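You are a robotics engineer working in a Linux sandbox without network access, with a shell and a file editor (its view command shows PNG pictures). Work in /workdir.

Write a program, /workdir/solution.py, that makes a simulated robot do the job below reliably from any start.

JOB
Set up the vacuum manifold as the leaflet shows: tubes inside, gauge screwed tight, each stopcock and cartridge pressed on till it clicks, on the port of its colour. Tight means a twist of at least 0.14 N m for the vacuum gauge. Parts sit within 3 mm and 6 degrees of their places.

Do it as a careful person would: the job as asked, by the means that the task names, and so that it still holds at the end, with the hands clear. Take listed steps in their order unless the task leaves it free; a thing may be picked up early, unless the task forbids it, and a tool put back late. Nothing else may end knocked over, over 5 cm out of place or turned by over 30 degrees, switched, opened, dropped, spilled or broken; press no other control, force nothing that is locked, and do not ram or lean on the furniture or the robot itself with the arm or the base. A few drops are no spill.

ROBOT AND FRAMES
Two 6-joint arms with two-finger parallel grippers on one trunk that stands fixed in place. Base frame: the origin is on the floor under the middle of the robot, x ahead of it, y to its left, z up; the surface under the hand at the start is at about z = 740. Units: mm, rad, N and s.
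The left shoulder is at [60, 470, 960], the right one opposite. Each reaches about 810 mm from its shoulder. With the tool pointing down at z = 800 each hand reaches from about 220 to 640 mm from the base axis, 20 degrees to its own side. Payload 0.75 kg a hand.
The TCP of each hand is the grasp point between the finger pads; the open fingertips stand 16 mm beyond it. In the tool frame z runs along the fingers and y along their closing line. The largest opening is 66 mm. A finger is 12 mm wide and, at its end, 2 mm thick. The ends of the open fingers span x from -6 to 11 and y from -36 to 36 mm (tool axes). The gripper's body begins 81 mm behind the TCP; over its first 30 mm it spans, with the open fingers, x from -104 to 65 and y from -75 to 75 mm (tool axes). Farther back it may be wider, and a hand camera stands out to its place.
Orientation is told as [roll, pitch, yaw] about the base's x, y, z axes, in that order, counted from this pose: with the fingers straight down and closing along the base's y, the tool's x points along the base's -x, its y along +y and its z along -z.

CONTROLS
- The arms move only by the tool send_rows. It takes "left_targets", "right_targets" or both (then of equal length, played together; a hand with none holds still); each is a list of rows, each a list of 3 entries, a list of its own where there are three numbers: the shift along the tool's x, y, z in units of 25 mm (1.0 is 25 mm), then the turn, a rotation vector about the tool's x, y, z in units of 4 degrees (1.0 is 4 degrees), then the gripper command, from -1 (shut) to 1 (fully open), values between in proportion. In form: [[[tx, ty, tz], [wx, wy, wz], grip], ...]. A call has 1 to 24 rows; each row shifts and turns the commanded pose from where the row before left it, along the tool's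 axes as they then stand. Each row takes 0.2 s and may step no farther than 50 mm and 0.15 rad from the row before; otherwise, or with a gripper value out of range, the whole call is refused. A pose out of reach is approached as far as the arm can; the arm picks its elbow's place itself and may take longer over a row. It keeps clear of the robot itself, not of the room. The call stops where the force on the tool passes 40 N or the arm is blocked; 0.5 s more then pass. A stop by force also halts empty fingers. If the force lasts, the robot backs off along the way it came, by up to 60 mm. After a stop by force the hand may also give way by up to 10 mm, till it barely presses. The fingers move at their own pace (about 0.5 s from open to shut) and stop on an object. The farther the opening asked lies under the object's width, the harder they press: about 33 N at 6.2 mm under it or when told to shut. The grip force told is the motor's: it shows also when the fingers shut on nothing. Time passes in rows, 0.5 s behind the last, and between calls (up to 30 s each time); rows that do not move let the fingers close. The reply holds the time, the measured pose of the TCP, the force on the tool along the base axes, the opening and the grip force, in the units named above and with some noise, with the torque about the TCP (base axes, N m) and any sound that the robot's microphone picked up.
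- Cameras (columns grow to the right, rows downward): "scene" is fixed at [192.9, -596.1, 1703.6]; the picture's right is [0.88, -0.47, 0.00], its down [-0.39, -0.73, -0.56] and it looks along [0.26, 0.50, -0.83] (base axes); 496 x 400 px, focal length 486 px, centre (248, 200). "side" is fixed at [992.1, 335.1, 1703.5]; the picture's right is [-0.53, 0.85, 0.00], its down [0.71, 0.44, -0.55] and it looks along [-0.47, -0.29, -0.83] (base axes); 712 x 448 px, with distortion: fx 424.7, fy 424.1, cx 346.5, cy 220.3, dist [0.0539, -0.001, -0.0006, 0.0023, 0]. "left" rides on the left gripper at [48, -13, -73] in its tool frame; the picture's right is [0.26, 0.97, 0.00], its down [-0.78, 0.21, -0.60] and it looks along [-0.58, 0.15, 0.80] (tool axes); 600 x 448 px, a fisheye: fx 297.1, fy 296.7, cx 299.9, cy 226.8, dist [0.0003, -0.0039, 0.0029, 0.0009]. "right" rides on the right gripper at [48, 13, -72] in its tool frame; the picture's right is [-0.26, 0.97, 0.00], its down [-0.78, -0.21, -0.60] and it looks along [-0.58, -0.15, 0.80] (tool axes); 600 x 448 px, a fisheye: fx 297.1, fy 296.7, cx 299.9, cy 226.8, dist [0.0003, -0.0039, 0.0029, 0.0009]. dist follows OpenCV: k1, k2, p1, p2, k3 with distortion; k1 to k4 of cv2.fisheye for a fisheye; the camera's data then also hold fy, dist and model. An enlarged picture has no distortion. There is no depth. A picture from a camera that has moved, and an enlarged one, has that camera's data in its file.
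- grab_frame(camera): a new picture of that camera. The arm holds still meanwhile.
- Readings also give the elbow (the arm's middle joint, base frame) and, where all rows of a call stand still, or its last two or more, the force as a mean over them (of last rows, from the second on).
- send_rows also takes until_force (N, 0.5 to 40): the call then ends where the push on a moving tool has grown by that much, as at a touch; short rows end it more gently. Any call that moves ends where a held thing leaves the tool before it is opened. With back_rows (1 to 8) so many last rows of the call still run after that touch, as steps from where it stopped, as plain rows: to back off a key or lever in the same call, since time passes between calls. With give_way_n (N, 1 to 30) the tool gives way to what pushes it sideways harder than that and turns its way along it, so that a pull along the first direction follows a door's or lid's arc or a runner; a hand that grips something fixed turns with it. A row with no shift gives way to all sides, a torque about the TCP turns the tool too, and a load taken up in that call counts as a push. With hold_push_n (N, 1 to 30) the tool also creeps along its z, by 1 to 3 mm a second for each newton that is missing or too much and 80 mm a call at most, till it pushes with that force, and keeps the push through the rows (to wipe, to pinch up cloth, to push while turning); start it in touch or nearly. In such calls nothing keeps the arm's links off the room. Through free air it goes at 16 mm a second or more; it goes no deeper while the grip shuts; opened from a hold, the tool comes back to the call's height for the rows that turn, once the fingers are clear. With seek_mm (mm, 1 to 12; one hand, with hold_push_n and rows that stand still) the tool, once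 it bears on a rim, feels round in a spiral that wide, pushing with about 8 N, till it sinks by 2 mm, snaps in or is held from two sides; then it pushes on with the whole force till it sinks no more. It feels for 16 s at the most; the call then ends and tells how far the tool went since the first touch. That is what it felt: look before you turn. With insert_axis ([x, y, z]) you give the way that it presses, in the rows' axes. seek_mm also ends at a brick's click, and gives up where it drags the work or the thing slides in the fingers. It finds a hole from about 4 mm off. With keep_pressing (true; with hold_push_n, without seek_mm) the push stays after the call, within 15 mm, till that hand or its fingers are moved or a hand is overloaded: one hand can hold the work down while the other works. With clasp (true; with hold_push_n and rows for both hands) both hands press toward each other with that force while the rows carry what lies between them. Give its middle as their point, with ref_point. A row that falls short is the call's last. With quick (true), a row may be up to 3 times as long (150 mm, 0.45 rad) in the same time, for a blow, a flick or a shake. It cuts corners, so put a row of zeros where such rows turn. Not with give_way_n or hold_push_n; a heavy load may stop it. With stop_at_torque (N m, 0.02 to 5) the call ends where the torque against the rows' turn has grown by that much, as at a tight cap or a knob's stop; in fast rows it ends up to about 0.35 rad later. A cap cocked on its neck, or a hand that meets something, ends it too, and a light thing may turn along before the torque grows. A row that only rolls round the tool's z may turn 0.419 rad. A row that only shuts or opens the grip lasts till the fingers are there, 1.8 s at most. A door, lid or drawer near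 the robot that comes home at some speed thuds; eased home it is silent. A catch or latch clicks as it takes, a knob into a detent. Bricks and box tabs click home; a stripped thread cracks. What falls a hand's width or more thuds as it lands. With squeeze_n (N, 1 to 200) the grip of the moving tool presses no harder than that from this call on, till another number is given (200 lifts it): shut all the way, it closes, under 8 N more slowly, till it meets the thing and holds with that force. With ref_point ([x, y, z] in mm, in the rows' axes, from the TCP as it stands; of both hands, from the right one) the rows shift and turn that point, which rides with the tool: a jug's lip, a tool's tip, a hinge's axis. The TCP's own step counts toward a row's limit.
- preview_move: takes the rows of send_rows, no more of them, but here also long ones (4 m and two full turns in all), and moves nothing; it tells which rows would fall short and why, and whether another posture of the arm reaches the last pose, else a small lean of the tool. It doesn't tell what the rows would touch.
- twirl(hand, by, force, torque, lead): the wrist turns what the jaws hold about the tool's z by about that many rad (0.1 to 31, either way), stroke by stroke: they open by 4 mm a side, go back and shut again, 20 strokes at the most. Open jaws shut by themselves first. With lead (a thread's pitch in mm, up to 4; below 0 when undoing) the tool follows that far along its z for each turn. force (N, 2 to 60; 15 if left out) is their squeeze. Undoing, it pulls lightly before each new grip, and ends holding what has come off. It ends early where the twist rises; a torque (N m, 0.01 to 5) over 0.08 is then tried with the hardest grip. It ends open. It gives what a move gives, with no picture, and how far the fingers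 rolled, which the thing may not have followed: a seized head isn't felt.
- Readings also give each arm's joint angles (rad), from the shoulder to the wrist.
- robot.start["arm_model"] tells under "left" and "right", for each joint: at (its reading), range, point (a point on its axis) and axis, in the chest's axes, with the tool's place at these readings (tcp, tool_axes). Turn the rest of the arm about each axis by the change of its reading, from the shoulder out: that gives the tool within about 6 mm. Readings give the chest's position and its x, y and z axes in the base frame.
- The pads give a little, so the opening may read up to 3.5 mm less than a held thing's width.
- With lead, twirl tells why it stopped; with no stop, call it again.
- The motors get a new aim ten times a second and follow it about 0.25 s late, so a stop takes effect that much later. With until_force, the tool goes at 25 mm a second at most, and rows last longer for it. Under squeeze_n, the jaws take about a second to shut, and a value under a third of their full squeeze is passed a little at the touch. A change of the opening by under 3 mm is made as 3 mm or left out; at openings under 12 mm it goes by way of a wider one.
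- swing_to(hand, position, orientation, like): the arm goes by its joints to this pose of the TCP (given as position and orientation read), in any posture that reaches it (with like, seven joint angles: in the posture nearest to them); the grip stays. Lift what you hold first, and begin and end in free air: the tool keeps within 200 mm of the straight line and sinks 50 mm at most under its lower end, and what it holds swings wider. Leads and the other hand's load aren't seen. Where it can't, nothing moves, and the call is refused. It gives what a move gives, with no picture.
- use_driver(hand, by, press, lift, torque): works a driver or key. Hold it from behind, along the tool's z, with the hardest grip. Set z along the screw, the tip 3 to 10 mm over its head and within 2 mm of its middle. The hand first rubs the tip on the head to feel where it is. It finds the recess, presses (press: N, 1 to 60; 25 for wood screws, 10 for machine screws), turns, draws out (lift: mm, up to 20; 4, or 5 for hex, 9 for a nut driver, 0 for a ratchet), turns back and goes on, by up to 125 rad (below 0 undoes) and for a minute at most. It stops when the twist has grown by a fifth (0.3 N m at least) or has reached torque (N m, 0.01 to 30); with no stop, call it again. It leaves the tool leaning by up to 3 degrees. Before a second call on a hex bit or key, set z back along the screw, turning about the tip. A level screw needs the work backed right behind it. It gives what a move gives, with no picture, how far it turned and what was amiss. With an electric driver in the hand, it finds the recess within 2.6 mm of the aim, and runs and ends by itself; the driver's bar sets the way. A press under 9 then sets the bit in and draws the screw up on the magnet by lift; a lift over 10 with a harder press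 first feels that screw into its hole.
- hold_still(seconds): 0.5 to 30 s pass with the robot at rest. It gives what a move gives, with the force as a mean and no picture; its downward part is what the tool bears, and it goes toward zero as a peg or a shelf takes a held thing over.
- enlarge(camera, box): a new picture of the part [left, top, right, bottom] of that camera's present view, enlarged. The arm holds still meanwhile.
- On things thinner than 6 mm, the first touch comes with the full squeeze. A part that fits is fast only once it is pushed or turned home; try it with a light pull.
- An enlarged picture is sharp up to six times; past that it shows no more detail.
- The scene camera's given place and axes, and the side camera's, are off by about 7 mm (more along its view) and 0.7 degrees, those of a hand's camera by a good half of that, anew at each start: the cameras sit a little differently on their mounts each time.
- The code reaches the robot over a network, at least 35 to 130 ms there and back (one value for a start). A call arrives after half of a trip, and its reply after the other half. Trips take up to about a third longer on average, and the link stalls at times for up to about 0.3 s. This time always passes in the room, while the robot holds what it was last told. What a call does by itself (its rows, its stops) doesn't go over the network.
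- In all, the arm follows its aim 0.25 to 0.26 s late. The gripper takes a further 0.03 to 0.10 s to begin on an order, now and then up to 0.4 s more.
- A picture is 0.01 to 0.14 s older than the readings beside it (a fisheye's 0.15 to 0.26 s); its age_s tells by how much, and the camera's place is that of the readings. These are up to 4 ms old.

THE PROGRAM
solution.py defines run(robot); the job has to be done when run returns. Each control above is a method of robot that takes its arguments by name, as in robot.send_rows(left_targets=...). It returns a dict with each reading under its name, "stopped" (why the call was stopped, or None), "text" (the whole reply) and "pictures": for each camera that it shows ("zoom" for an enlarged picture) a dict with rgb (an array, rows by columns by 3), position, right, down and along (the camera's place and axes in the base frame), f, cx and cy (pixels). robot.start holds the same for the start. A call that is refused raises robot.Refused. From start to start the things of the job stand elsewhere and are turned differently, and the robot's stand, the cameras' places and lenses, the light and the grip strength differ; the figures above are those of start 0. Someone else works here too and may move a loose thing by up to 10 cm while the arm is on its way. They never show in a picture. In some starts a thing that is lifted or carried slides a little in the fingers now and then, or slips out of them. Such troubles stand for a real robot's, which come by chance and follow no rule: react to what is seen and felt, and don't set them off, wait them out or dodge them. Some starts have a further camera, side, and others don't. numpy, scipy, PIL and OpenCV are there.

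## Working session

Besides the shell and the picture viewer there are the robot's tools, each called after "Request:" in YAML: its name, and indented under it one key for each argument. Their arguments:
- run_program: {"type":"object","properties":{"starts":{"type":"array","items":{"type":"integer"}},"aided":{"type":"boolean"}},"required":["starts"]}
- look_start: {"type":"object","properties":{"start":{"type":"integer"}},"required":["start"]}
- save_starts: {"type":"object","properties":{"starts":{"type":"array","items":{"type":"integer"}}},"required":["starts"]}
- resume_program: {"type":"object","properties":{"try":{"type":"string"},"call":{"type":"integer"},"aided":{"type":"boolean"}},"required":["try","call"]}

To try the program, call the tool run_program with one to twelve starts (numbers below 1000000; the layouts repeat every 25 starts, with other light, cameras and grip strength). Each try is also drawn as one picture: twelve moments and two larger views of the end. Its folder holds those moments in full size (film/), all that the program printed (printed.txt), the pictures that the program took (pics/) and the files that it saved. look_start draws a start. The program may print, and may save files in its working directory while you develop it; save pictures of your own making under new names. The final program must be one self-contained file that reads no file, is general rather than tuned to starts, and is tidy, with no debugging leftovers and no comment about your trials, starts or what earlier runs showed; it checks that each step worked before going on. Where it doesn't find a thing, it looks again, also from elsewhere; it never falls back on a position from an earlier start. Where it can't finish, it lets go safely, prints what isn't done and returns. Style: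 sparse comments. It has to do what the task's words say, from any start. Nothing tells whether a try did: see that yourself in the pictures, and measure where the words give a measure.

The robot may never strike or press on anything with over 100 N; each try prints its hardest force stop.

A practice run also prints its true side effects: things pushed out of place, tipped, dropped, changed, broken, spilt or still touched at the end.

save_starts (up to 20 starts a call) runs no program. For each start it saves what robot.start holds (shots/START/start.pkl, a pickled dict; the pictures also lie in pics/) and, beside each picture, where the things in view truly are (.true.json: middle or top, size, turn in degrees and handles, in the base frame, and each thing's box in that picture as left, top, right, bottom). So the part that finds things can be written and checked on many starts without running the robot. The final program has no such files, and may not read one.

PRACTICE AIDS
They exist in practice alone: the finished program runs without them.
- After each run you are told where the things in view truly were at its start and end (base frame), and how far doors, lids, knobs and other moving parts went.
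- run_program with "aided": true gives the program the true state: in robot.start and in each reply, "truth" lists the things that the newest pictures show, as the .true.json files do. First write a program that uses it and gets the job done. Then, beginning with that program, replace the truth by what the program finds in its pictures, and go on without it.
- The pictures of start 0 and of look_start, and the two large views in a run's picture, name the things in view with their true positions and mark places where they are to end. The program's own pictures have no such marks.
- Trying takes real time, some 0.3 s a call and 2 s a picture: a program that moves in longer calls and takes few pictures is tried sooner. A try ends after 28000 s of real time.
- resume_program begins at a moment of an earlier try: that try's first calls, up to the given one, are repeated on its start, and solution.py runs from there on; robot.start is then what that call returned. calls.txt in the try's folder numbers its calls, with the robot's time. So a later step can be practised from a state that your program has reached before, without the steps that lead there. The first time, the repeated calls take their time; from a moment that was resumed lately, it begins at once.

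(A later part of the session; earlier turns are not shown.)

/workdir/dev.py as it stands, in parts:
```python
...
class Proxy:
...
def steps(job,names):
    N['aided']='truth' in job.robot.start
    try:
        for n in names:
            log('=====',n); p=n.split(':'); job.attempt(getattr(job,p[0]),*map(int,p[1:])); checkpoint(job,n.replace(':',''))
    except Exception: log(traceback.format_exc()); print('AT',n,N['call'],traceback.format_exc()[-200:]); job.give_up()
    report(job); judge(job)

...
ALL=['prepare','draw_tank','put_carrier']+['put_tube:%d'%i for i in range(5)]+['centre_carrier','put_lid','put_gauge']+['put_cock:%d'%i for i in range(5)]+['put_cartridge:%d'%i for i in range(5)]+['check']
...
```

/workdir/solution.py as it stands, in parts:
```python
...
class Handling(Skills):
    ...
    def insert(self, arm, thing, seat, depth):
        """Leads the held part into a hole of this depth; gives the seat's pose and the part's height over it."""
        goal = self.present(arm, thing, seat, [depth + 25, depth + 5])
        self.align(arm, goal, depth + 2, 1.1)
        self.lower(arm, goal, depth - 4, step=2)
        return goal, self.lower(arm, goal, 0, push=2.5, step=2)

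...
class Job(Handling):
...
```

Request:
run_program:
  starts: [151,152,153,154,155,156,157,158,159,160,170,162]

```text
start 151: the program ran to its end; ended at 1183 s after 558 calls; force stops 0; side effects: none; picture: runs/062_start151/film.png
truly, at the start (base frame, mm): manifold tank middle [452.0, 61.0, 793.0], turned -76.0 degrees; tube carrier middle [382.0, 381.0, 786.0], turned -72.0 degrees; manifold lid middle [626.0, 384.0, 763.0], turned -88.0 degrees; collection tube middle [651.0, -254.0, 787.0], turned -80.0 degrees; collection tube middle [658.0, -294.0, 787.0], turned -80.0 degrees; collection tube middle [664.0, -333.0, 787.0], turned -80.0 degrees; collection tube middle [671.0, -372.0, 787.0], turned -80.0 degrees; collection tube middle [678.0, -412.0, 787.0], turned -80.0 degrees; red stopcock middle [339.0, -247.0, 764.0], turned -73.0 degrees; red cartridge middle [578.0, -275.0, 782.0], turned -86.0 degrees; yellow stopcock middle [363.0, -323.0, 764.0], turned -73.0 degrees; yellow cartridge middle [569.0, -155.0, 782.0], turned -86.0 degrees; green stopcock middle [315.0, -171.0, 764.0], turned -73.0 degrees; green cartridge middle [581.0, -315.0, 782.0], turned -86.0 degrees; blue stopcock middle [327.0, -209.0, 764.0], turned -73.0 degrees; blue cartridge middle [575.0, -235.0, 782.0], turned -86.0 degrees
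truly, at the end (base frame, mm): manifold tank middle [334.0, 25.0, 793.0], turned -75.0 degrees; tube carrier middle [334.0, 25.0, 794.0], turned -75.0 degrees; manifold lid middle [334.0, 24.0, 855.0], turned -75.0 degrees; collection tube middle [330.0, -17.0, 794.0], turned -87.0 degrees; collection tube middle [321.0, 16.0, 794.0], turned -65.0 degrees; collection tube middle [312.0, 51.0, 794.0], turned 35.0 degrees; collection tube middle [302.0, 85.0, 794.0], turned 3.0 degrees; collection tube middle [294.0, 119.0, 794.0], turned 5.0 degrees; red stopcock middle [293.0, 115.0, 887.0], turned -75.0 degrees; red cartridge middle [294.0, 117.0, 934.0], turned -115.0 degrees; yellow stopcock middle [302.0, 81.0, 887.0], turned -77.0 degrees; yellow cartridge middle [302.0, 83.0, 933.0], turned -103.0 degrees; green stopcock middle [312.0, 48.0, 887.0], turned -75.0 degrees; green cartridge middle [311.0, 49.0, 933.0], turned -64.0 degrees; blue stopcock middle [321.0, 14.0, 887.0], turned -75.0 degrees; blue cartridge middle [320.0, 15.0, 933.0], turned -63.0 degrees
The manifold is set up.

start 152: the program ran to its end; ended at 1210 s after 579 calls; force stops 0; side effects: none; picture: runs/062_start152/film.png
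truly, at the start (base frame, mm): manifold tank middle [473.0, 26.0, 793.0], turned -81.0 degrees; tube carrier middle [389.0, 352.0, 786.0], turned -68.0 degrees; manifold lid middle [635.0, 360.0, 763.0], turned -90.0 degrees; collection tube middle [690.0, -227.0, 787.0], turned -101.0 degrees; collection tube middle [682.0, -266.0, 787.0], turned -101.0 degrees; collection tube middle [674.0, -306.0, 787.0], turned -101.0 degrees; collection tube middle [666.0, -345.0, 787.0], turned -101.0 degrees; collection tube middle [658.0, -384.0, 787.0], turned -101.0 degrees; red stopcock middle [396.0, -243.0, 764.0], turned -79.0 degrees; red cartridge middle [575.0, -374.0, 782.0], turned -85.0 degrees; yellow stopcock middle [411.0, -321.0, 764.0], turned -79.0 degrees; yellow cartridge middle [566.0, -255.0, 782.0], turned -85.0 degrees; green stopcock middle [381.0, -164.0, 764.0], turned -79.0 degrees; green cartridge middle [579.0, -414.0, 782.0], turned -85.0 degrees; blue stopcock middle [388.0, -204.0, 764.0], turned -79.0 degrees; blue cartridge middle [572.0, -334.0, 782.0], turned -85.0 degrees
truly, at the end (base frame, mm): manifold tank middle [338.0, 22.0, 793.0], turned -75.0 degrees; tube carrier middle [338.0, 21.0, 794.0], turned -74.0 degrees; manifold lid middle [337.0, 22.0, 855.0], turned -75.0 degrees; collection tube middle [334.0, -21.0, 794.0], turned 5.0 degrees; collection tube middle [325.0, 12.0, 794.0], turned -104.0 degrees; collection tube middle [315.0, 46.0, 794.0], turned -2.0 degrees; collection tube middle [307.0, 80.0, 794.0], turned -15.0 degrees; collection tube middle [297.0, 114.0, 794.0], turned 35.0 degrees; red stopcock middle [297.0, 113.0, 887.0], turned -75.0 degrees; red cartridge middle [297.0, 114.0, 933.0], turned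 -115.0 degrees; yellow stopcock middle [306.0, 79.0, 887.0], turned -76.0 degrees; yellow cartridge middle [306.0, 81.0, 933.0], turned 3.0 degrees; green stopcock middle [315.0, 45.0, 887.0], turned -75.0 degrees; green cartridge middle [315.0, 47.0, 933.0], turned 4.0 degrees; blue stopcock middle [325.0, 11.0, 887.0], turned -76.0 degrees; blue cartridge middle [325.0, 12.0, 933.0], turned -65.0 degrees
The manifold is set up.

start 153: the program ran to its end; ended at 1215 s after 595 calls; force stops 0; side effects: none; picture: runs/062_start153/film.png
truly, at the start (base frame, mm): manifold tank middle [525.0, 33.0, 793.0], turned -71.0 degrees; tube carrier middle [401.0, 353.0, 786.0], turned -109.0 degrees; manifold lid middle [626.0, 368.0, 763.0], turned -92.0 degrees; collection tube middle [674.0, -257.0, 787.0], turned -95.0 degrees; collection tube middle [670.0, -297.0, 787.0], turned -95.0 degrees; collection tube middle [666.0, -337.0, 787.0], turned -95.0 degrees; collection tube middle [663.0, -376.0, 787.0], turned -95.0 degrees; collection tube middle [659.0, -416.0, 787.0], turned -95.0 degrees; red stopcock middle [341.0, -257.0, 764.0], turned -58.0 degrees; red cartridge middle [567.0, -380.0, 782.0], turned -89.0 degrees; yellow stopcock middle [383.0, -325.0, 764.0], turned -58.0 degrees; yellow cartridge middle [566.0, -260.0, 782.0], turned -89.0 degrees; green stopcock middle [299.0, -189.0, 764.0], turned -58.0 degrees; green cartridge middle [568.0, -420.0, 782.0], turned -89.0 degrees; blue stopcock middle [320.0, -223.0, 764.0], turned -58.0 degrees; blue cartridge middle [567.0, -340.0, 782.0], turned -89.0 degrees
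truly, at the end (base frame, mm): manifold tank middle [352.0, 15.0, 793.0], turned -71.0 degrees; tube carrier middle [351.0, 16.0, 794.0], turned -71.0 degrees; manifold lid middle [351.0, 14.0, 855.0], turned -71.0 degrees; collection tube middle [338.0, 6.0, 794.0], turned -91.0 degrees; collection tube middle [327.0, 40.0, 794.0], turned -101.0 degrees; collection tube middle [316.0, 73.0, 794.0], turned -89.0 degrees; collection tube middle [304.0, 106.0, 794.0], turned -21.0 degrees; red stopcock middle [305.0, 102.0, 887.0], turned -72.0 degrees; red cartridge middle [305.0, 104.0, 933.0], turned -112.0 degrees; yellow stopcock middle [317.0, 69.0, 887.0], turned -73.0 degrees; yellow cartridge middle [316.0, 71.0, 933.0], turned 7.0 degrees; green stopcock middle [328.0, 36.0, 887.0], turned -72.0 degrees; green cartridge middle [328.0, 38.0, 933.0], turned -1.0 degrees; blue stopcock middle [339.0, 3.0, 887.0], turned -72.0 degrees; blue cartridge middle [339.0, 4.0, 933.0], turned -61.0 degrees; purple stopcock middle [351.0, -30.0, 887.0], turned -72.0 degrees
The manifold is set up.

start 154: the program ran to its end; ended at 1229 s after 565 calls; force stops 0; side effects: none; picture: runs/062_start154/film.png
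truly, at the start (base frame, mm): manifold tank middle [470.0, 56.0, 793.0], turned -76.0 degrees; tube carrier middle [424.0, 378.0, 786.0], turned -103.0 degrees; manifold lid middle [619.0, 350.0, 763.0], turned -88.0 degrees; collection tube middle [633.0, -251.0, 787.0], turned -88.0 degrees; collection tube middle [634.0, -291.0, 787.0], turned -88.0 degrees; collection tube middle [636.0, -331.0, 787.0], turned -88.0 degrees; collection tube middle [637.0, -371.0, 787.0], turned -88.0 degrees; collection tube middle [638.0, -411.0, 787.0], turned -88.0 degrees; red stopcock middle [347.0, -275.0, 764.0], turned -102.0 degrees; red cartridge middle [548.0, -361.0, 782.0], turned -89.0 degrees; yellow stopcock middle [330.0, -353.0, 764.0], turned -102.0 degrees; yellow cartridge middle [545.0, -241.0, 782.0], turned -89.0 degrees; green stopcock middle [364.0, -197.0, 764.0], turned -102.0 degrees; green cartridge middle [549.0, -401.0, 782.0], turned -89.0 degrees; blue stopcock middle [355.0, -236.0, 764.0], turned -102.0 degrees; blue cartridge middle [547.0, -321.0, 782.0], turned -89.0 degrees
truly, at the end (base frame, mm): manifold tank middle [326.0, 21.0, 793.0], turned -75.0 degrees; tube carrier middle [326.0, 20.0, 794.0], turned -75.0 degrees; manifold lid middle [326.0, 21.0, 855.0], turned -75.0 degrees; collection tube middle [322.0, -22.0, 794.0], turned -5.0 degrees; collection tube middle [313.0, 11.0, 794.0], turned -86.0 degrees; collection tube middle [302.0, 46.0, 794.0], turned 4.0 degrees; collection tube middle [293.0, 80.0, 794.0], turned 28.0 degrees; collection tube middle [285.0, 114.0, 794.0], turned -26.0 degrees; red stopcock middle [286.0, 112.0, 887.0], turned -75.0 degrees; red cartridge middle [285.0, 114.0, 933.0], turned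 -115.0 degrees; yellow stopcock middle [295.0, 78.0, 887.0], turned -75.0 degrees; yellow cartridge middle [294.0, 80.0, 933.0], turned 5.0 degrees; green stopcock middle [304.0, 44.0, 887.0], turned -75.0 degrees; green cartridge middle [303.0, 46.0, 933.0], turned -64.0 degrees; blue stopcock middle [313.0, 11.0, 887.0], turned -75.0 degrees; blue cartridge middle [313.0, 12.0, 933.0], turned -75.0 degrees
The manifold is set up.

start 155: the program ran to its end; ended at 1263 s after 595 calls; force stops 0; side effects: none; picture: runs/062_start155/film.png
truly, at the start (base frame, mm): manifold tank middle [485.0, 64.0, 793.0], turned -88.0 degrees; tube carrier middle [430.0, 339.0, 786.0], turned -67.0 degrees; manifold lid middle [627.0, 363.0, 763.0], turned -91.0 degrees; collection tube middle [687.0, -268.0, 787.0], turned -107.0 degrees; collection tube middle [675.0, -306.0, 787.0], turned -107.0 degrees; collection tube middle [663.0, -344.0, 787.0], turned -107.0 degrees; collection tube middle [651.0, -382.0, 787.0], turned -107.0 degrees; collection tube middle [640.0, -420.0, 787.0], turned -107.0 degrees; red stopcock middle [426.0, -266.0, 764.0], turned -111.0 degrees; red cartridge middle [548.0, -380.0, 782.0], turned -93.0 degrees; yellow stopcock middle [397.0, -341.0, 764.0], turned -111.0 degrees; yellow cartridge middle [554.0, -260.0, 782.0], turned -93.0 degrees; green stopcock middle [455.0, -191.0, 764.0], turned -111.0 degrees; green cartridge middle [546.0, -420.0, 782.0], turned -93.0 degrees; blue stopcock middle [440.0, -229.0, 764.0], turned -111.0 degrees; blue cartridge middle [550.0, -340.0, 782.0], turned -93.0 degrees
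truly, at the end (base frame, mm): manifold tank middle [316.0, 10.0, 793.0], turned -89.0 degrees; tube carrier middle [317.0, 9.0, 794.0], turned -89.0 degrees; manifold lid middle [315.0, 10.0, 855.0], turned -89.0 degrees; collection tube middle [303.0, -31.0, 794.0], turned -29.0 degrees; collection tube middle [303.0, 4.0, 794.0], turned -119.0 degrees; collection tube middle [303.0, 40.0, 794.0], turned -18.0 degrees; collection tube middle [301.0, 74.0, 794.0], turned -17.0 degrees; collection tube middle [302.0, 109.0, 794.0], turned -39.0 degrees; red stopcock middle [299.0, 108.0, 887.0], turned -89.0 degrees; red cartridge middle [299.0, 110.0, 933.0], turned -110.0 degrees; yellow stopcock middle [300.0, 73.0, 887.0], turned -90.0 degrees; yellow cartridge middle [300.0, 75.0, 933.0], turned -98.0 degrees; green stopcock middle [300.0, 38.0, 887.0], turned -90.0 degrees; green cartridge middle [300.0, 40.0, 933.0], turned 6.0 degrees; blue stopcock middle [300.0, 3.0, 887.0], turned -89.0 degrees; blue cartridge middle [300.0, 5.0, 933.0], turned -81.0 degrees
The manifold is set up.

start 156: the program ran to its end; ended at 1281 s after 618 calls; force stops 0; side effects: none; picture: runs/062_start156/film.png
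truly, at the start (base frame, mm): manifold tank middle [513.0, 50.0, 793.0], turned -95.0 degrees; tube carrier middle [493.0, 382.0, 786.0], turned -92.0 degrees; manifold lid middle [626.0, 377.0, 763.0], turned -92.0 degrees; collection tube middle [632.0, -212.0, 787.0], turned -84.0 degrees; collection tube middle [636.0, -252.0, 787.0], turned -84.0 degrees; collection tube middle [640.0, -292.0, 787.0], turned -84.0 degrees; collection tube middle [644.0, -332.0, 787.0], turned -84.0 degrees; collection tube middle [648.0, -371.0, 787.0], turned -84.0 degrees; red stopcock middle [367.0, -256.0, 764.0], turned -109.0 degrees; red cartridge middle [562.0, -323.0, 782.0], turned -87.0 degrees; yellow stopcock middle [340.0, -332.0, 764.0], turned -109.0 degrees; yellow cartridge middle [557.0, -203.0, 782.0], turned -87.0 degrees; green stopcock middle [393.0, -181.0, 764.0], turned -109.0 degrees; green cartridge middle [564.0, -363.0, 782.0], turned -87.0 degrees; blue stopcock middle [380.0, -218.0, 764.0], turned -109.0 degrees; blue cartridge middle [560.0, -283.0, 782.0], turned -87.0 degrees
truly, at the end (base frame, mm): manifold tank middle [306.0, 13.0, 793.0], turned -90.0 degrees; tube carrier middle [307.0, 13.0, 794.0], turned -90.0 degrees; manifold lid middle [306.0, 13.0, 855.0], turned -90.0 degrees; collection tube middle [292.0, -27.0, 794.0], turned -10.0 degrees; collection tube middle [293.0, 8.0, 794.0], turned -111.0 degrees; collection tube middle [292.0, 42.0, 794.0], turned -29.0 degrees; collection tube middle [293.0, 78.0, 794.0], turned 29.0 degrees; collection tube middle [292.0, 113.0, 794.0], turned 19.0 degrees; red stopcock middle [291.0, 111.0, 887.0], turned -90.0 degrees; red cartridge middle [291.0, 113.0, 933.0], turned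 -103.0 degrees; yellow stopcock middle [291.0, 76.0, 887.0], turned -90.0 degrees; yellow cartridge middle [291.0, 78.0, 933.0], turned -99.0 degrees; green stopcock middle [291.0, 41.0, 887.0], turned -90.0 degrees; green cartridge middle [291.0, 43.0, 933.0], turned 0.0 degrees; blue stopcock middle [291.0, 6.0, 887.0], turned -90.0 degrees; blue cartridge middle [291.0, 8.0, 933.0], turned -69.0 degrees
Trying again: the tube carrier has slipped out of the fingers
The manifold is set up.

start 157: the program ran to its end; ended at 1230 s after 601 calls; force stops 0; side effects: none; picture: runs/062_start157/film.png
truly, at the start (base frame, mm): manifold tank middle [456.0, 4.0, 793.0], turned -95.0 degrees; tube carrier middle [379.0, 297.0, 786.0], turned -68.0 degrees; manifold lid middle [635.0, 360.0, 763.0], turned -90.0 degrees; collection tube middle [650.0, -185.0, 787.0], turned -88.0 degrees; collection tube middle [651.0, -225.0, 787.0], turned -88.0 degrees; collection tube middle [653.0, -265.0, 787.0], turned -88.0 degrees; collection tube middle [654.0, -305.0, 787.0], turned -88.0 degrees; collection tube middle [655.0, -345.0, 787.0], turned -88.0 degrees; red stopcock middle [374.0, -249.0, 764.0], turned -64.0 degrees; red cartridge middle [562.0, -377.0, 782.0], turned -95.0 degrees; yellow stopcock middle [409.0, -321.0, 764.0], turned -64.0 degrees; yellow cartridge middle [574.0, -258.0, 782.0], turned -95.0 degrees; green stopcock middle [338.0, -178.0, 764.0], turned -64.0 degrees; green cartridge middle [559.0, -417.0, 782.0], turned -95.0 degrees; blue stopcock middle [356.0, -213.0, 764.0], turned -64.0 degrees; blue cartridge middle [566.0, -337.0, 782.0], turned -95.0 degrees
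truly, at the end (base frame, mm): manifold tank middle [286.0, 9.0, 793.0], turned -90.0 degrees; tube carrier middle [287.0, 9.0, 794.0], turned -90.0 degrees; manifold lid middle [286.0, 8.0, 855.0], turned -90.0 degrees; collection tube middle [272.0, -30.0, 794.0], turned -12.0 degrees; collection tube middle [272.0, 5.0, 794.0], turned -113.0 degrees; collection tube middle [271.0, 39.0, 794.0], turned -20.0 degrees; collection tube middle [271.0, 74.0, 794.0], turned -14.0 degrees; collection tube middle [271.0, 110.0, 794.0], turned -10.0 degrees; red stopcock middle [271.0, 107.0, 887.0], turned -91.0 degrees; red cartridge middle [271.0, 108.0, 933.0], turned -110.0 degrees; yellow stopcock middle [271.0, 72.0, 887.0], turned -92.0 degrees; yellow cartridge middle [272.0, 73.0, 933.0], turned -98.0 degrees; green stopcock middle [271.0, 37.0, 887.0], turned -91.0 degrees; green cartridge middle [271.0, 38.0, 933.0], turned -59.0 degrees; blue stopcock middle [271.0, 2.0, 887.0], turned -91.0 degrees; blue cartridge middle [271.0, 3.0, 933.0], turned -60.0 degrees
The manifold is set up.

start 158: the program ran to its end; ended at 1388 s after 752 calls; force stops 0; side effects: none; picture: runs/062_start158/film.png
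truly, at the start (base frame, mm): manifold tank middle [509.0, 68.0, 793.0], turned -61.0 degrees; tube carrier middle [480.0, 378.0, 786.0], turned -87.0 degrees; manifold lid middle [626.0, 365.0, 763.0], turned -91.0 degrees; collection tube middle [662.0, -187.0, 787.0], turned -94.0 degrees; collection tube middle [659.0, -227.0, 787.0], turned -94.0 degrees; collection tube middle [656.0, -267.0, 787.0], turned -94.0 degrees; collection tube middle [653.0, -307.0, 787.0], turned -94.0 degrees; collection tube middle [650.0, -347.0, 787.0], turned -94.0 degrees; red stopcock middle [424.0, -201.0, 764.0], turned -96.0 degrees; red cartridge middle [573.0, -328.0, 782.0], turned -81.0 degrees; yellow stopcock middle [416.0, -281.0, 764.0], turned -96.0 degrees; yellow cartridge middle [554.0, -209.0, 782.0], turned -81.0 degrees; green stopcock middle [433.0, -122.0, 764.0], turned -96.0 degrees; green cartridge middle [580.0, -367.0, 782.0], turned -81.0 degrees; blue stopcock middle [429.0, -162.0, 764.0], turned -96.0 degrees; blue cartridge middle [567.0, -288.0, 782.0], turned -81.0 degrees
truly, at the end (base frame, mm): manifold tank middle [305.0, 24.0, 793.0], turned -85.0 degrees; tube carrier middle [306.0, 22.0, 794.0], turned -84.0 degrees; manifold lid middle [641.0, 424.0, 763.0], turned -93.0 degrees; collection tube middle [296.0, -19.0, 794.0], turned -12.0 degrees; collection tube middle [292.0, 16.0, 794.0], turned -115.0 degrees; collection tube middle [289.0, 51.0, 794.0], turned -27.0 degrees; collection tube middle [285.0, 86.0, 794.0], turned -14.0 degrees; collection tube middle [282.0, 121.0, 794.0], turned -36.0 degrees; red stopcock middle [424.0, -201.0, 764.0], turned -96.0 degrees; red cartridge middle [573.0, -328.0, 782.0], turned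 -81.0 degrees; yellow stopcock middle [416.0, -281.0, 764.0], turned -96.0 degrees; yellow cartridge middle [554.0, -209.0, 782.0], turned -81.0 degrees; green stopcock middle [433.0, -122.0, 764.0], turned -96.0 degrees; green cartridge middle [580.0, -367.0, 782.0], turned -81.0 degrees; blue stopcock middle [429.0, -162.0, 764.0], turned -96.0 degrees; blue cartridge middle [567.0, -288.0, 782.0], turned -81.0 degrees
Trying again: the lid does not go into the tank
Trying again: the lid does not go into the tank
Trying again: the lid does not go into the tank
Trying again: the lid does not go into the tank
Stopped: the lid does not go into the tank. Not done: lid, gauge, stopcock 1, stopcock 2, stopcock 3, stopcock 4, stopcock 5, cartridge 1, cartridge 2, cartridge 3, cartridge 4, cartridge 5, last check

start 159: the program ran to its end; ended at 1246 s after 608 calls; force stops 0; side effects: none; picture: runs/062_start159/film.png
truly, at the start (base frame, mm): manifold tank middle [497.0, 49.0, 793.0], turned -71.0 degrees; tube carrier middle [441.0, 332.0, 786.0], turned -88.0 degrees; manifold lid middle [621.0, 379.0, 763.0], turned -88.0 degrees; collection tube middle [682.0, -249.0, 787.0], turned -78.0 degrees; collection tube middle [690.0, -288.0, 787.0], turned -78.0 degrees; collection tube middle [699.0, -327.0, 787.0], turned -78.0 degrees; collection tube middle [707.0, -366.0, 787.0], turned -78.0 degrees; collection tube middle [716.0, -405.0, 787.0], turned -78.0 degrees; red stopcock middle [371.0, -274.0, 764.0], turned -69.0 degrees; red cartridge middle [593.0, -343.0, 782.0], turned -98.0 degrees; yellow stopcock middle [400.0, -348.0, 764.0], turned -69.0 degrees; yellow cartridge middle [609.0, -224.0, 782.0], turned -98.0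 degrees; green stopcock middle [342.0, -199.0, 764.0], turned -69.0 degrees; green cartridge middle [588.0, -383.0, 782.0], turned -98.0 degrees; blue stopcock middle [357.0, -236.0, 764.0], turned -69.0 degrees; blue cartridge middle [598.0, -303.0, 782.0], turned -98.0 degrees
truly, at the end (base frame, mm): manifold tank middle [336.0, 29.0, 793.0], turned -69.0 degrees; tube carrier middle [336.0, 29.0, 794.0], turned -69.0 degrees; manifold lid middle [337.0, 29.0, 855.0], turned -69.0 degrees; collection tube middle [337.0, -14.0, 794.0], turned 21.0 degrees; collection tube middle [324.0, 20.0, 794.0], turned -60.0 degrees; collection tube middle [312.0, 52.0, 794.0], turned 40.0 degrees; collection tube middle [299.0, 85.0, 794.0], turned 22.0 degrees; collection tube middle [287.0, 118.0, 794.0], turned 7.0 degrees; red stopcock middle [288.0, 115.0, 887.0], turned -69.0 degrees; red cartridge middle [288.0, 117.0, 933.0], turned -109.0 degrees; yellow stopcock middle [301.0, 82.0, 887.0], turned -70.0 degrees; yellow cartridge middle [300.0, 84.0, 933.0], turned -97.0 degrees; green stopcock middle [313.0, 50.0, 887.0], turned -70.0 degrees; green cartridge middle [312.0, 51.0, 933.0], turned -59.0 degrees; blue stopcock middle [326.0, 17.0, 887.0], turned -70.0 degrees; blue cartridge middle [325.0, 19.0, 933.0], turned -58.0 degrees
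The manifold is set up.

start 160: the program ran to its end; ended at 1312 s after 621 calls; force stops 0; side effects: none; picture: runs/062_start160/film.png
truly, at the start (base frame, mm): manifold tank middle [538.0, 40.0, 793.0], turned -101.0 degrees; tube carrier middle [420.0, 361.0, 786.0], turned -109.0 degrees; manifold lid middle [621.0, 363.0, 763.0], turned -88.0 degrees; collection tube middle [651.0, -233.0, 787.0], turned -74.0 degrees; collection tube middle [662.0, -272.0, 787.0], turned -74.0 degrees; collection tube middle [673.0, -310.0, 787.0], turned -74.0 degrees; collection tube middle [684.0, -349.0, 787.0], turned -74.0 degrees; collection tube middle [694.0, -387.0, 787.0], turned -74.0 degrees; red stopcock middle [383.0, -255.0, 764.0], turned -87.0 degrees; red cartridge middle [581.0, -321.0, 782.0], turned -91.0 degrees; yellow stopcock middle [387.0, -335.0, 764.0], turned -87.0 degrees; yellow cartridge middle [584.0, -201.0, 782.0], turned -91.0 degrees; green stopcock middle [379.0, -176.0, 764.0], turned -87.0 degrees; green cartridge middle [580.0, -361.0, 782.0], turned -91.0 degrees; blue stopcock middle [381.0, -216.0, 764.0], turned -87.0 degrees; blue cartridge middle [582.0, -281.0, 782.0], turned -91.0 degrees
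truly, at the end (base frame, mm): manifold tank middle [310.0, 8.0, 793.0], turned -90.0 degrees; tube carrier middle [310.0, 8.0, 794.0], turned -90.0 degrees; manifold lid middle [309.0, 8.0, 855.0], turned -90.0 degrees; collection tube middle [296.0, -33.0, 794.0], turned 11.0 degrees; collection tube middle [296.0, 3.0, 794.0], turned -91.0 degrees; collection tube middle [295.0, 38.0, 794.0], turned 31.0 degrees; collection tube middle [295.0, 73.0, 794.0], turned 21.0 degrees; collection tube middle [295.0, 109.0, 794.0], turned 45.0 degrees; red stopcock middle [294.0, 107.0, 887.0], turned -90.0 degrees; red cartridge middle [294.0, 108.0, 933.0], turned -110.0 degrees; yellow stopcock middle [294.0, 72.0, 887.0], turned -92.0 degrees; yellow cartridge middle [294.0, 73.0, 933.0], turned -99.0 degrees; green stopcock middle [294.0, 37.0, 887.0], turned -91.0 degrees; green cartridge middle [294.0, 38.0, 933.0], turned -30.0 degrees; blue stopcock middle [294.0, 2.0, 887.0], turned -91.0 degrees; blue cartridge middle [294.0, 3.0, 933.0], turned -69.0 degrees
Trying again: the tube carrier has slipped out of the fingers
The manifold is set up.

start 170: the program ran to its end; ended at 1237 s after 605 calls; force stops 0; side effects: none; picture: runs/062_start170/film.png
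truly, at the start (base frame, mm): manifold tank middle [525.0, 44.0, 793.0], turned -80.0 degrees; tube carrier middle [457.0, 372.0, 786.0], turned -106.0 degrees; manifold lid middle [635.0, 360.0, 763.0], turned -90.0 degrees; collection tube middle [677.0, -227.0, 787.0], turned -95.0 degrees; collection tube middle [674.0, -267.0, 787.0], turned -95.0 degrees; collection tube middle [671.0, -307.0, 787.0], turned -95.0 degrees; collection tube middle [668.0, -347.0, 787.0], turned -95.0 degrees; collection tube middle [665.0, -387.0, 787.0], turned -95.0 degrees; red stopcock middle [376.0, -268.0, 764.0], turned -85.0 degrees; red cartridge middle [556.0, -347.0, 782.0], turned -101.0 degrees; yellow stopcock middle [383.0, -347.0, 764.0], turned -85.0 degrees; yellow cartridge middle [578.0, -229.0, 782.0], turned -101.0 degrees; green stopcock middle [370.0, -188.0, 764.0], turned -85.0 degrees; green cartridge middle [548.0, -387.0, 782.0], turned -101.0 degrees; blue stopcock middle [373.0, -228.0, 764.0], turned -85.0 degrees; blue cartridge middle [563.0, -308.0, 782.0], turned -101.0 degrees
truly, at the end (base frame, mm): manifold tank middle [325.0, 26.0, 793.0], turned -75.0 degrees; tube carrier middle [325.0, 28.0, 794.0], turned -75.0 degrees; manifold lid middle [324.0, 26.0, 855.0], turned -75.0 degrees; collection tube middle [321.0, -16.0, 794.0], turned -22.0 degrees; collection tube middle [312.0, 18.0, 794.0], turned -94.0 degrees; collection tube middle [302.0, 53.0, 794.0], turned 0.0 degrees; collection tube middle [294.0, 86.0, 794.0], turned 0.0 degrees; collection tube middle [285.0, 120.0, 794.0], turned -5.0 degrees; red stopcock middle [284.0, 117.0, 887.0], turned -77.0 degrees; red cartridge middle [284.0, 119.0, 933.0], turned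 -115.0 degrees; yellow stopcock middle [293.0, 83.0, 887.0], turned -76.0 degrees; yellow cartridge middle [293.0, 85.0, 933.0], turned -104.0 degrees; green stopcock middle [303.0, 50.0, 887.0], turned -75.0 degrees; green cartridge middle [302.0, 51.0, 933.0], turned -90.0 degrees; blue stopcock middle [312.0, 16.0, 887.0], turned -75.0 degrees; blue cartridge middle [311.0, 17.0, 933.0], turned -85.0 degrees
The manifold is set up.

start 162: the program ran to its end; ended at 1209 s after 574 calls; force stops 0; side effects: none; picture: runs/062_start162/film.png
truly, at the start (base frame, mm): manifold tank middle [479.0, 62.0, 793.0], turned -100.0 degrees; tube carrier middle [445.0, 390.0, 786.0], turned -69.0 degrees; manifold lid middle [630.0, 371.0, 763.0], turned -91.0 degrees; collection tube middle [661.0, -169.0, 787.0], turned -88.0 degrees; collection tube middle [662.0, -209.0, 787.0], turned -88.0 degrees; collection tube middle [664.0, -249.0, 787.0], turned -88.0 degrees; collection tube middle [666.0, -289.0, 787.0], turned -88.0 degrees; collection tube middle [667.0, -329.0, 787.0], turned -88.0 degrees; red stopcock middle [393.0, -216.0, 764.0], turned -86.0 degrees; red cartridge middle [556.0, -273.0, 782.0], turned -98.0 degrees; yellow stopcock middle [399.0, -296.0, 764.0], turned -86.0 degrees; yellow cartridge middle [572.0, -154.0, 782.0], turned -98.0 degrees; green stopcock middle [388.0, -136.0, 764.0], turned -86.0 degrees; green cartridge middle [551.0, -312.0, 782.0], turned -98.0 degrees; blue stopcock middle [390.0, -176.0, 764.0], turned -86.0 degrees; blue cartridge middle [562.0, -233.0, 782.0], turned -98.0 degrees
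truly, at the end (base frame, mm): manifold tank middle [323.0, 45.0, 793.0], turned -74.0 degrees; tube carrier middle [323.0, 44.0, 794.0], turned -74.0 degrees; manifold lid middle [324.0, 45.0, 855.0], turned -74.0 degrees; collection tube middle [319.0, 1.0, 794.0], turned 16.0 degrees; collection tube middle [310.0, 35.0, 794.0], turned -97.0 degrees; collection tube middle [299.0, 69.0, 794.0], turned -90.0 degrees; collection tube middle [291.0, 102.0, 794.0], turned 36.0 degrees; collection tube middle [281.0, 136.0, 794.0], turned -14.0 degrees; red stopcock middle [281.0, 135.0, 887.0], turned -75.0 degrees; red cartridge middle [281.0, 137.0, 933.0], turned -114.0 degrees; yellow stopcock middle [291.0, 101.0, 887.0], turned -75.0 degrees; yellow cartridge middle [290.0, 103.0, 933.0], turned -115.0 degrees; green stopcock middle [301.0, 68.0, 887.0], turned -74.0 degrees; green cartridge middle [301.0, 69.0, 933.0], turned -53.0 degrees; blue stopcock middle [311.0, 34.0, 887.0], turned -73.0 degrees; blue cartridge middle [311.0, 36.0, 933.0], turned -75.0 degrees
The manifold is set up.
```

```bash
cd /workdir; md5sum solution.py core.py; ls runs/062_start158; wc -l runs/062_start158/calls.txt; sed -n 1,5p runs/062_start158/calls.txt | cut -c1-200; ls runs/062_start158/pics | wc -l; ls runs/062_start158/pics | grep png | sed -n 1,400p | tr '\n' ' ' | cut -c1-3000
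```

```text
800af1b171bd38efc30d6f1a5ca812d8  solution.py
800af1b171bd38efc30d6f1a5ca812d8  core.py
calls.txt
film
film.png
pics
printed.txt
solution.py
752 runs/062_start158/calls.txt
1 1.8 s swing_to
2 3.5 s swing_to
3 5.5 s send_rows
4 8.2 s send_rows
5 8.3 s enlarge
440
000_left.png 000_right.png 000_scene.png 000_side.png 006_zoom.png 008_left.png 011_zoom.png 013_left.png 016_zoom.png 018_left.png 021_zoom.png 023_zoom.png 027_zoom.png 029_right.png 032_zoom.png 034_zoom.png 037_right.png 039_zoom.png 042_zoom.png 048_zoom.png 051_zoom.png 056_zoom.png 059_zoom.png 073_zoom.png 076_zoom.png 079_zoom.png 084_zoom.png 088_zoom.png 100_zoom.png 104_zoom.png 107_zoom.png 113_zoom.png 118_zoom.png 119_zoom.png 123_zoom.png 127_zoom.png 135_zoom.png 140_zoom.png 143_zoom.png 146_zoom.png 150_zoom.png 151_zoom.png 153_zoom.png 154_zoom.png 164_zoom.png 168_zoom.png 171_zoom.png 175_zoom.png 176_zoom.png 178_zoom.png 179_zoom.png 191_zoom.png 194_zoom.png 201_zoom.png 204_zoom.png 205_zoom.png 208_zoom.png 209_zoom.png 220_zoom.png 223_zoom.png 227_zoom.png 230_zoom.png 231_zoom.png 234_zoom.png 235_zoom.png 245_zoom.png 248_zoom.png 253_zoom.png 256_zoom.png 257_zoom.png 260_zoom.png 261_zoom.png 271_zoom.png 272_zoom.png 274_zoom.png 277_zoom.png 295_zoom.png 296_zoom.png 299_zoom.png 302_zoom.png 304_zoom.png 307_zoom.png 310_zoom.png 315_zoom.png 316_zoom.png 323_zoom.png 328_zoom.png 332_zoom.png 333_zoom.png 339_zoom.png 343_zoom.png 347_zoom.png 348_zoom.png 350_zoom.png 356_zoom.png 361_zoom.png 362_zoom.png 365_zoom.png 368_zoom.png 372_zoom.png 373_zoom.png 380_zoom.png 388_zoom.png 392_zoom.png 393_zoom.png 397_zoom.png 404_zoom.png 411_zoom.png 423_zoom.png 426_zoom.png 433_zoom.png 437_zoom.png 438_zoom.png 440_zoom.png 443_zoom.png 447_zoom.png 448_zoom.png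 450_zoom.png 455_zoom.png 459_zoom.png 460_zoom.png 464_zoom.png 469_zoom.png 473_zoom.png 474_zoom.png 476_zoom.png 482_zoom.png 486_zoom.png 487_zoom.png 489_zoom.png 493_zoom.png 497_zoom.png 498_zoom.png 501_zoom.png 504_zoom.png 511_zoom.png 518_zoom.png 521_zoom.png 525_zoom.png 529_zoom.png 530_zoom.png 533_zoom.png 537_zoom.png 541_zoom.png 542_zoom.png 544_zoom.png 547_zoom.png 551_zoom.png 552_zoom.png 555_zoom.png 558_zoom.png 562_zoom.png 563_zoom.png 568_zoom.png 573_zoom.png 577_zoom.png 578_zoom.png 581_zoom.png 584_zoom.png 588_zoom.png 589_zoom.png 591_zoom.png 594_zoom.png 601_zoom.png 608_zoom.png 611_zoom.png 615_zoom.png 619_zoom.png 620_zoom.png 622_zoom.png 626_zoom.png 631_zoom.png 632_zoom.png 634_zoom.png 638_zoom.png 642_zoom.png 643_zoom.png 645_zoom.png 650_zoom.png 654_zoom.png 655_zoom.png 658_zoom.png 662_zoom.png 667_zoom.png 668_zoom.png 672_zoom.png 675_zoom.png 679_zoom.png 680_zoom.png 682_zoom.png 687_zoom.png 693_zoom.png 702_zoom.png 705_zoom.png 711_zoom.png 715_zoom.png 716_zoom.png 721_zoom.png 726_zoom.png 730_zoom.png 731_zoom.png 734_zoom.png 739_zoom.png 743_zoom.png 744_zoom.png 747_zoom.png 751_zoom.png 755_zoom.png 756_zoom.png 759_zoom.png 764_zoom.png 768_zoom.png 769_zoom.png 775_zoom.png 782_zoom.png 787_zoom.png 788_zoom.png 791_zoom.png 797_zoom.png 803_zoom.png 
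```

View /workdir/runs/062_start158/film.png

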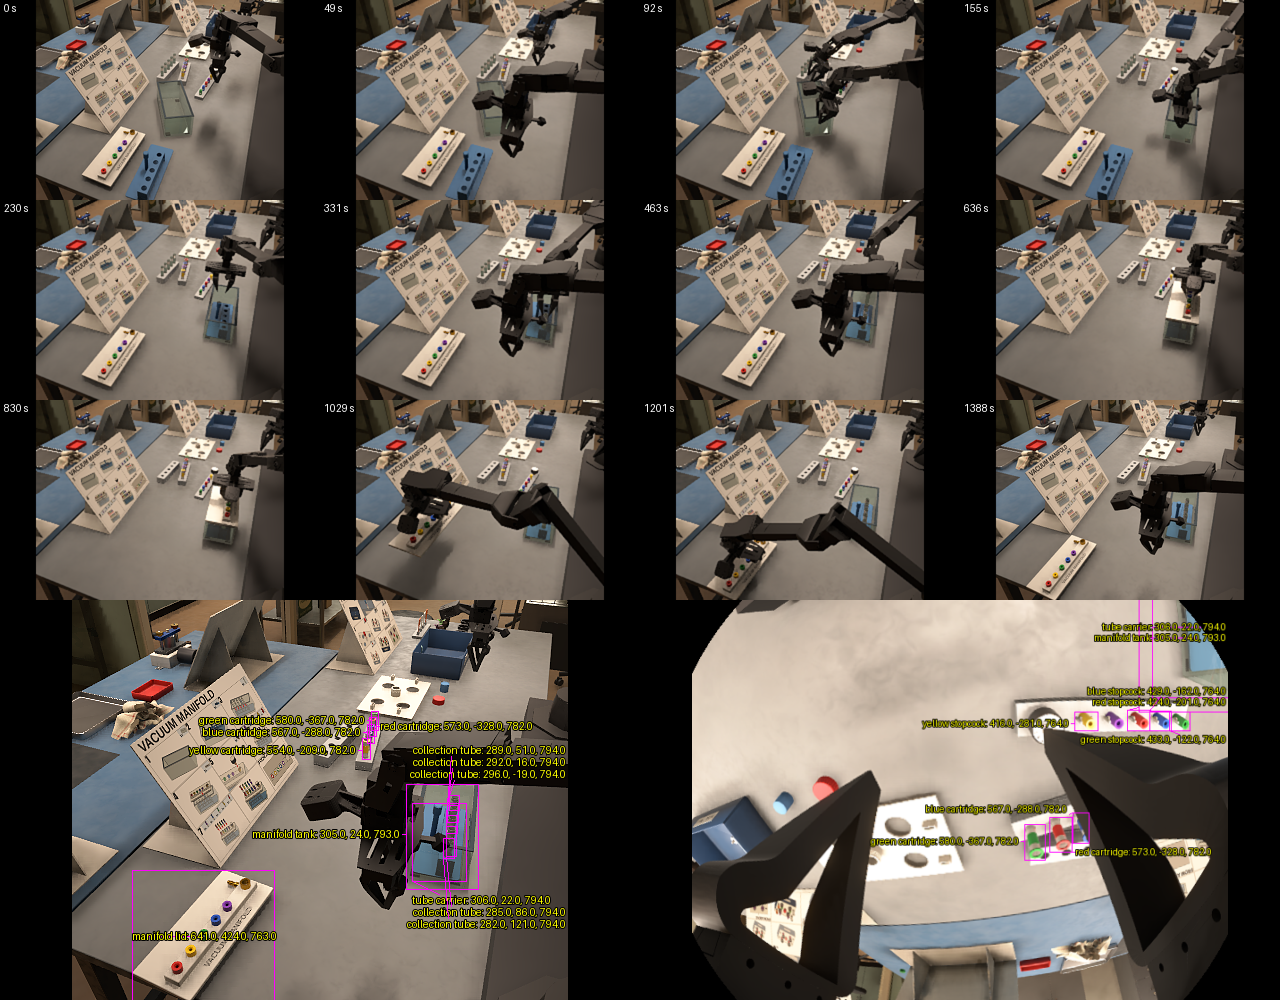

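```bash
cd /workdir; P=runs/062_start158/pics; python3 mont.py $P/299_zoom.png $P/302_zoom.png $P/304_zoom.png $P/307_zoom.png $P/310_zoom.png $P/315_zoom.png $P/316_zoom.png $P/323_zoom.png $P/328_zoom.png $P/332_zoom.png $P/333_zoom.png $P/339_zoom.png -o tmp/a.png -c 4 -s 380; cat tmp/dipsol.py | head -40; sed -n 110,150p src/g_handling.py
```

```text
import sys; sys.path.insert(0,'/workdir')
from dev import *
import dev
def run(robot):
    job=Job(Proxy(robot)); dev.judge=lambda j:None
    steps(job,['prepare','draw_tank','put_carrier','put_lid'])
    def align(self, arm, goal, height, tolerance=1.0):
        self.settle(arm, shift(z=height) @ goal @ inv(arm.held.pose), arm.held.pose[:3, 3], tolerance)

    def height_over(self, arm, goal):
        return (inv(goal) @ arm.place() @ arm.held.pose)[2, 3]

    def lower(self, arm, goal, height, push=0.0, step=4.0):
        """Moves the held thing straight to a height over the goal; gives the height that it got to."""
        path = arm.line([arm.place(), shift(z=height) @ goal @ inv(arm.held.pose)], step)
        self.follow(arm, path + path[-1:], np.r_[np.linspace(arm.push, push, len(path)), push], free=False)
        return self.height_over(arm, goal)

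    def insert(self, arm, thing, seat, depth):
        """Leads the held part into a hole of this depth; gives the seat's pose and the part's height over it."""
        goal = self.present(arm, thing, seat, [depth + 25, depth + 5])
        self.align(arm, goal, depth + 2, 1.1)
        self.lower(arm, goal, depth - 4, step=2)
        return goal, self.lower(arm, goal, 0, push=2.5, step=2)

    def let_go(self, arm, opening, rise):
        """Opens the fingers and draws them up and back from what they held."""
        arm.load, arm.held = 0.0, None
        self.jaws((arm, arm.grip))
        here = arm.place()
        self.jaws((arm, opening))
        back = here @ shift(z=-rise / 2)
        self.follow(arm, arm.line([here, back, self.raised(arm, back, here[2, 3] + rise)], 6), free=False)

    def set_down(self, arm, goal):
        thing = arm.held.thing
        self.travel(arm, shift(z=40) @ goal @ inv(arm.held.pose))
        self.inspect(arm)
        self.align(arm, goal, 32)
        with suppress(Stopped):
            self.lower(arm, goal, -1, push=1.5)
        thing.drop(goal)
        self.let_go(arm, min(arm.gap + 16, OPEN), 60)

    @staticmethod
    def landings(part, grip, tilt):
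        """Poses of a part on the table near its place, as the tool sets it down at this tilt."""
```

View /workdir/tmp/a.png

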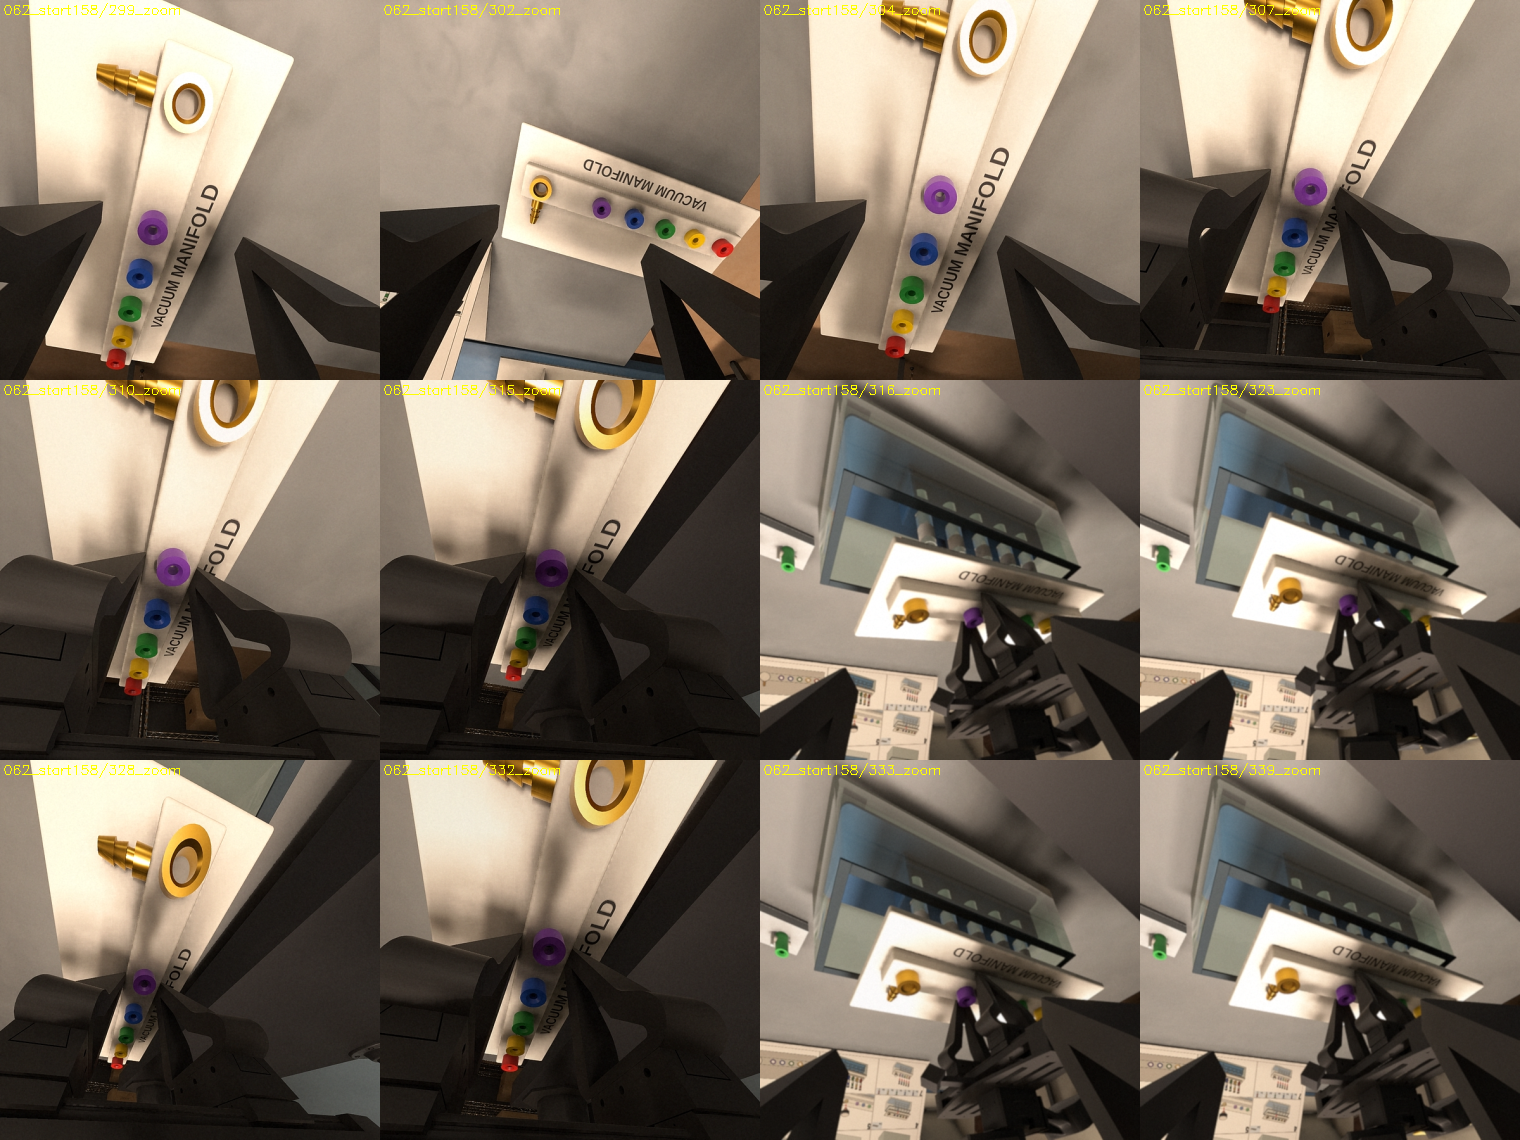

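```bash
cd /workdir; cat > tmp/lidsol.py <<'E'
import sys; sys.path.insert(0,'/workdir')
from dev import *
import dev
def run(robot):
    job=Job(Proxy(robot)); dev.judge=lambda j:None
    steps(job,ALL[:ALL.index('put_lid')+1])
E
grep -n "^ALL" dev.py; cp tmp/lidsol.py solution.py; sed -n '/^def steps/,/^$/p' dev.py | head -40
```

```text
152:ALL=['prepare','draw_tank','put_carrier']+['put_tube:%d'%i for i in range(5)]+['centre_carrier','put_lid','put_gauge']+['put_cock:%d'%i for i in range(5)]+['put_cartridge:%d'%i for i in range(5)]+['check']
def steps(job,names):
    N['aided']='truth' in job.robot.start
    try:
        for n in names:
            log('=====',n); p=n.split(':'); job.attempt(getattr(job,p[0]),*map(int,p[1:])); checkpoint(job,n.replace(':',''))
    except Exception: log(traceback.format_exc()); print('AT',n,N['call'],traceback.format_exc()[-200:]); job.give_up()
    report(job); judge(job)
```

Request:
run_program:
  starts: [158]
  aided: true

```text
start 158: the program ran to its end; ended at 576 s after 275 calls; force stops 0; side effects: none; picture: runs/063_start158/film.png
truly, at the start (base frame, mm): manifold tank middle [509.0, 68.0, 793.0], turned -61.0 degrees; tube carrier middle [480.0, 378.0, 786.0], turned -87.0 degrees; manifold lid middle [626.0, 365.0, 763.0], turned -91.0 degrees; collection tube middle [662.0, -187.0, 787.0], turned -94.0 degrees; collection tube middle [659.0, -227.0, 787.0], turned -94.0 degrees; collection tube middle [656.0, -267.0, 787.0], turned -94.0 degrees; collection tube middle [653.0, -307.0, 787.0], turned -94.0 degrees; collection tube middle [650.0, -347.0, 787.0], turned -94.0 degrees; red stopcock middle [424.0, -201.0, 764.0], turned -96.0 degrees; red cartridge middle [573.0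, -328.0, 782.0], turned -81.0 degrees; yellow stopcock middle [416.0, -281.0, 764.0], turned -96.0 degrees; yellow cartridge middle [554.0, -209.0, 782.0], turned -81.0 degrees; green stopcock middle [433.0, -122.0, 764.0], turned -96.0 degrees; green cartridge middle [580.0, -367.0, 782.0], turned -81.0 degrees; blue stopcock middle [429.0, -162.0, 764.0], turned -96.0 degrees; blue cartridge middle [567.0, -288.0, 782.0], turned -81.0 degrees
truly, at the end (base frame, mm): manifold tank middle [319.0, 33.0, 793.0], turned -85.0 degrees; tube carrier middle [320.0, 34.0, 794.0], turned -84.0 degrees; manifold lid middle [319.0, 33.0, 855.0], turned -85.0 degrees; collection tube middle [309.0, -7.0, 794.0], turned -14.0 degrees; collection tube middle [306.0, 27.0, 794.0], turned -114.0 degrees; collection tube middle [301.0, 62.0, 794.0], turned -14.0 degrees; collection tube middle [298.0, 98.0, 794.0], turned -25.0 degrees; collection tube middle [295.0, 133.0, 794.0], turned -35.0 degrees; red stopcock middle [424.0, -201.0, 764.0], turned -96.0 degrees; red cartridge middle [573.0, -328.0, 782.0], turned -81.0 degrees; yellow stopcock middle [416.0, -281.0, 764.0], turned -96.0 degrees; yellow cartridge middle [554.0, -209.0, 782.0], turned -81.0 degrees; green stopcock middle [433.0, -122.0, 764.0], turned -96.0 degrees; green cartridge middle [580.0, -367.0, 782.0], turned -81.0 degrees; blue stopcock middle [429.0, -162.0, 764.0], turned -96.0 degrees; blue cartridge middle [567.0, -288.0, 782.0], turned -81.0 degrees
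```

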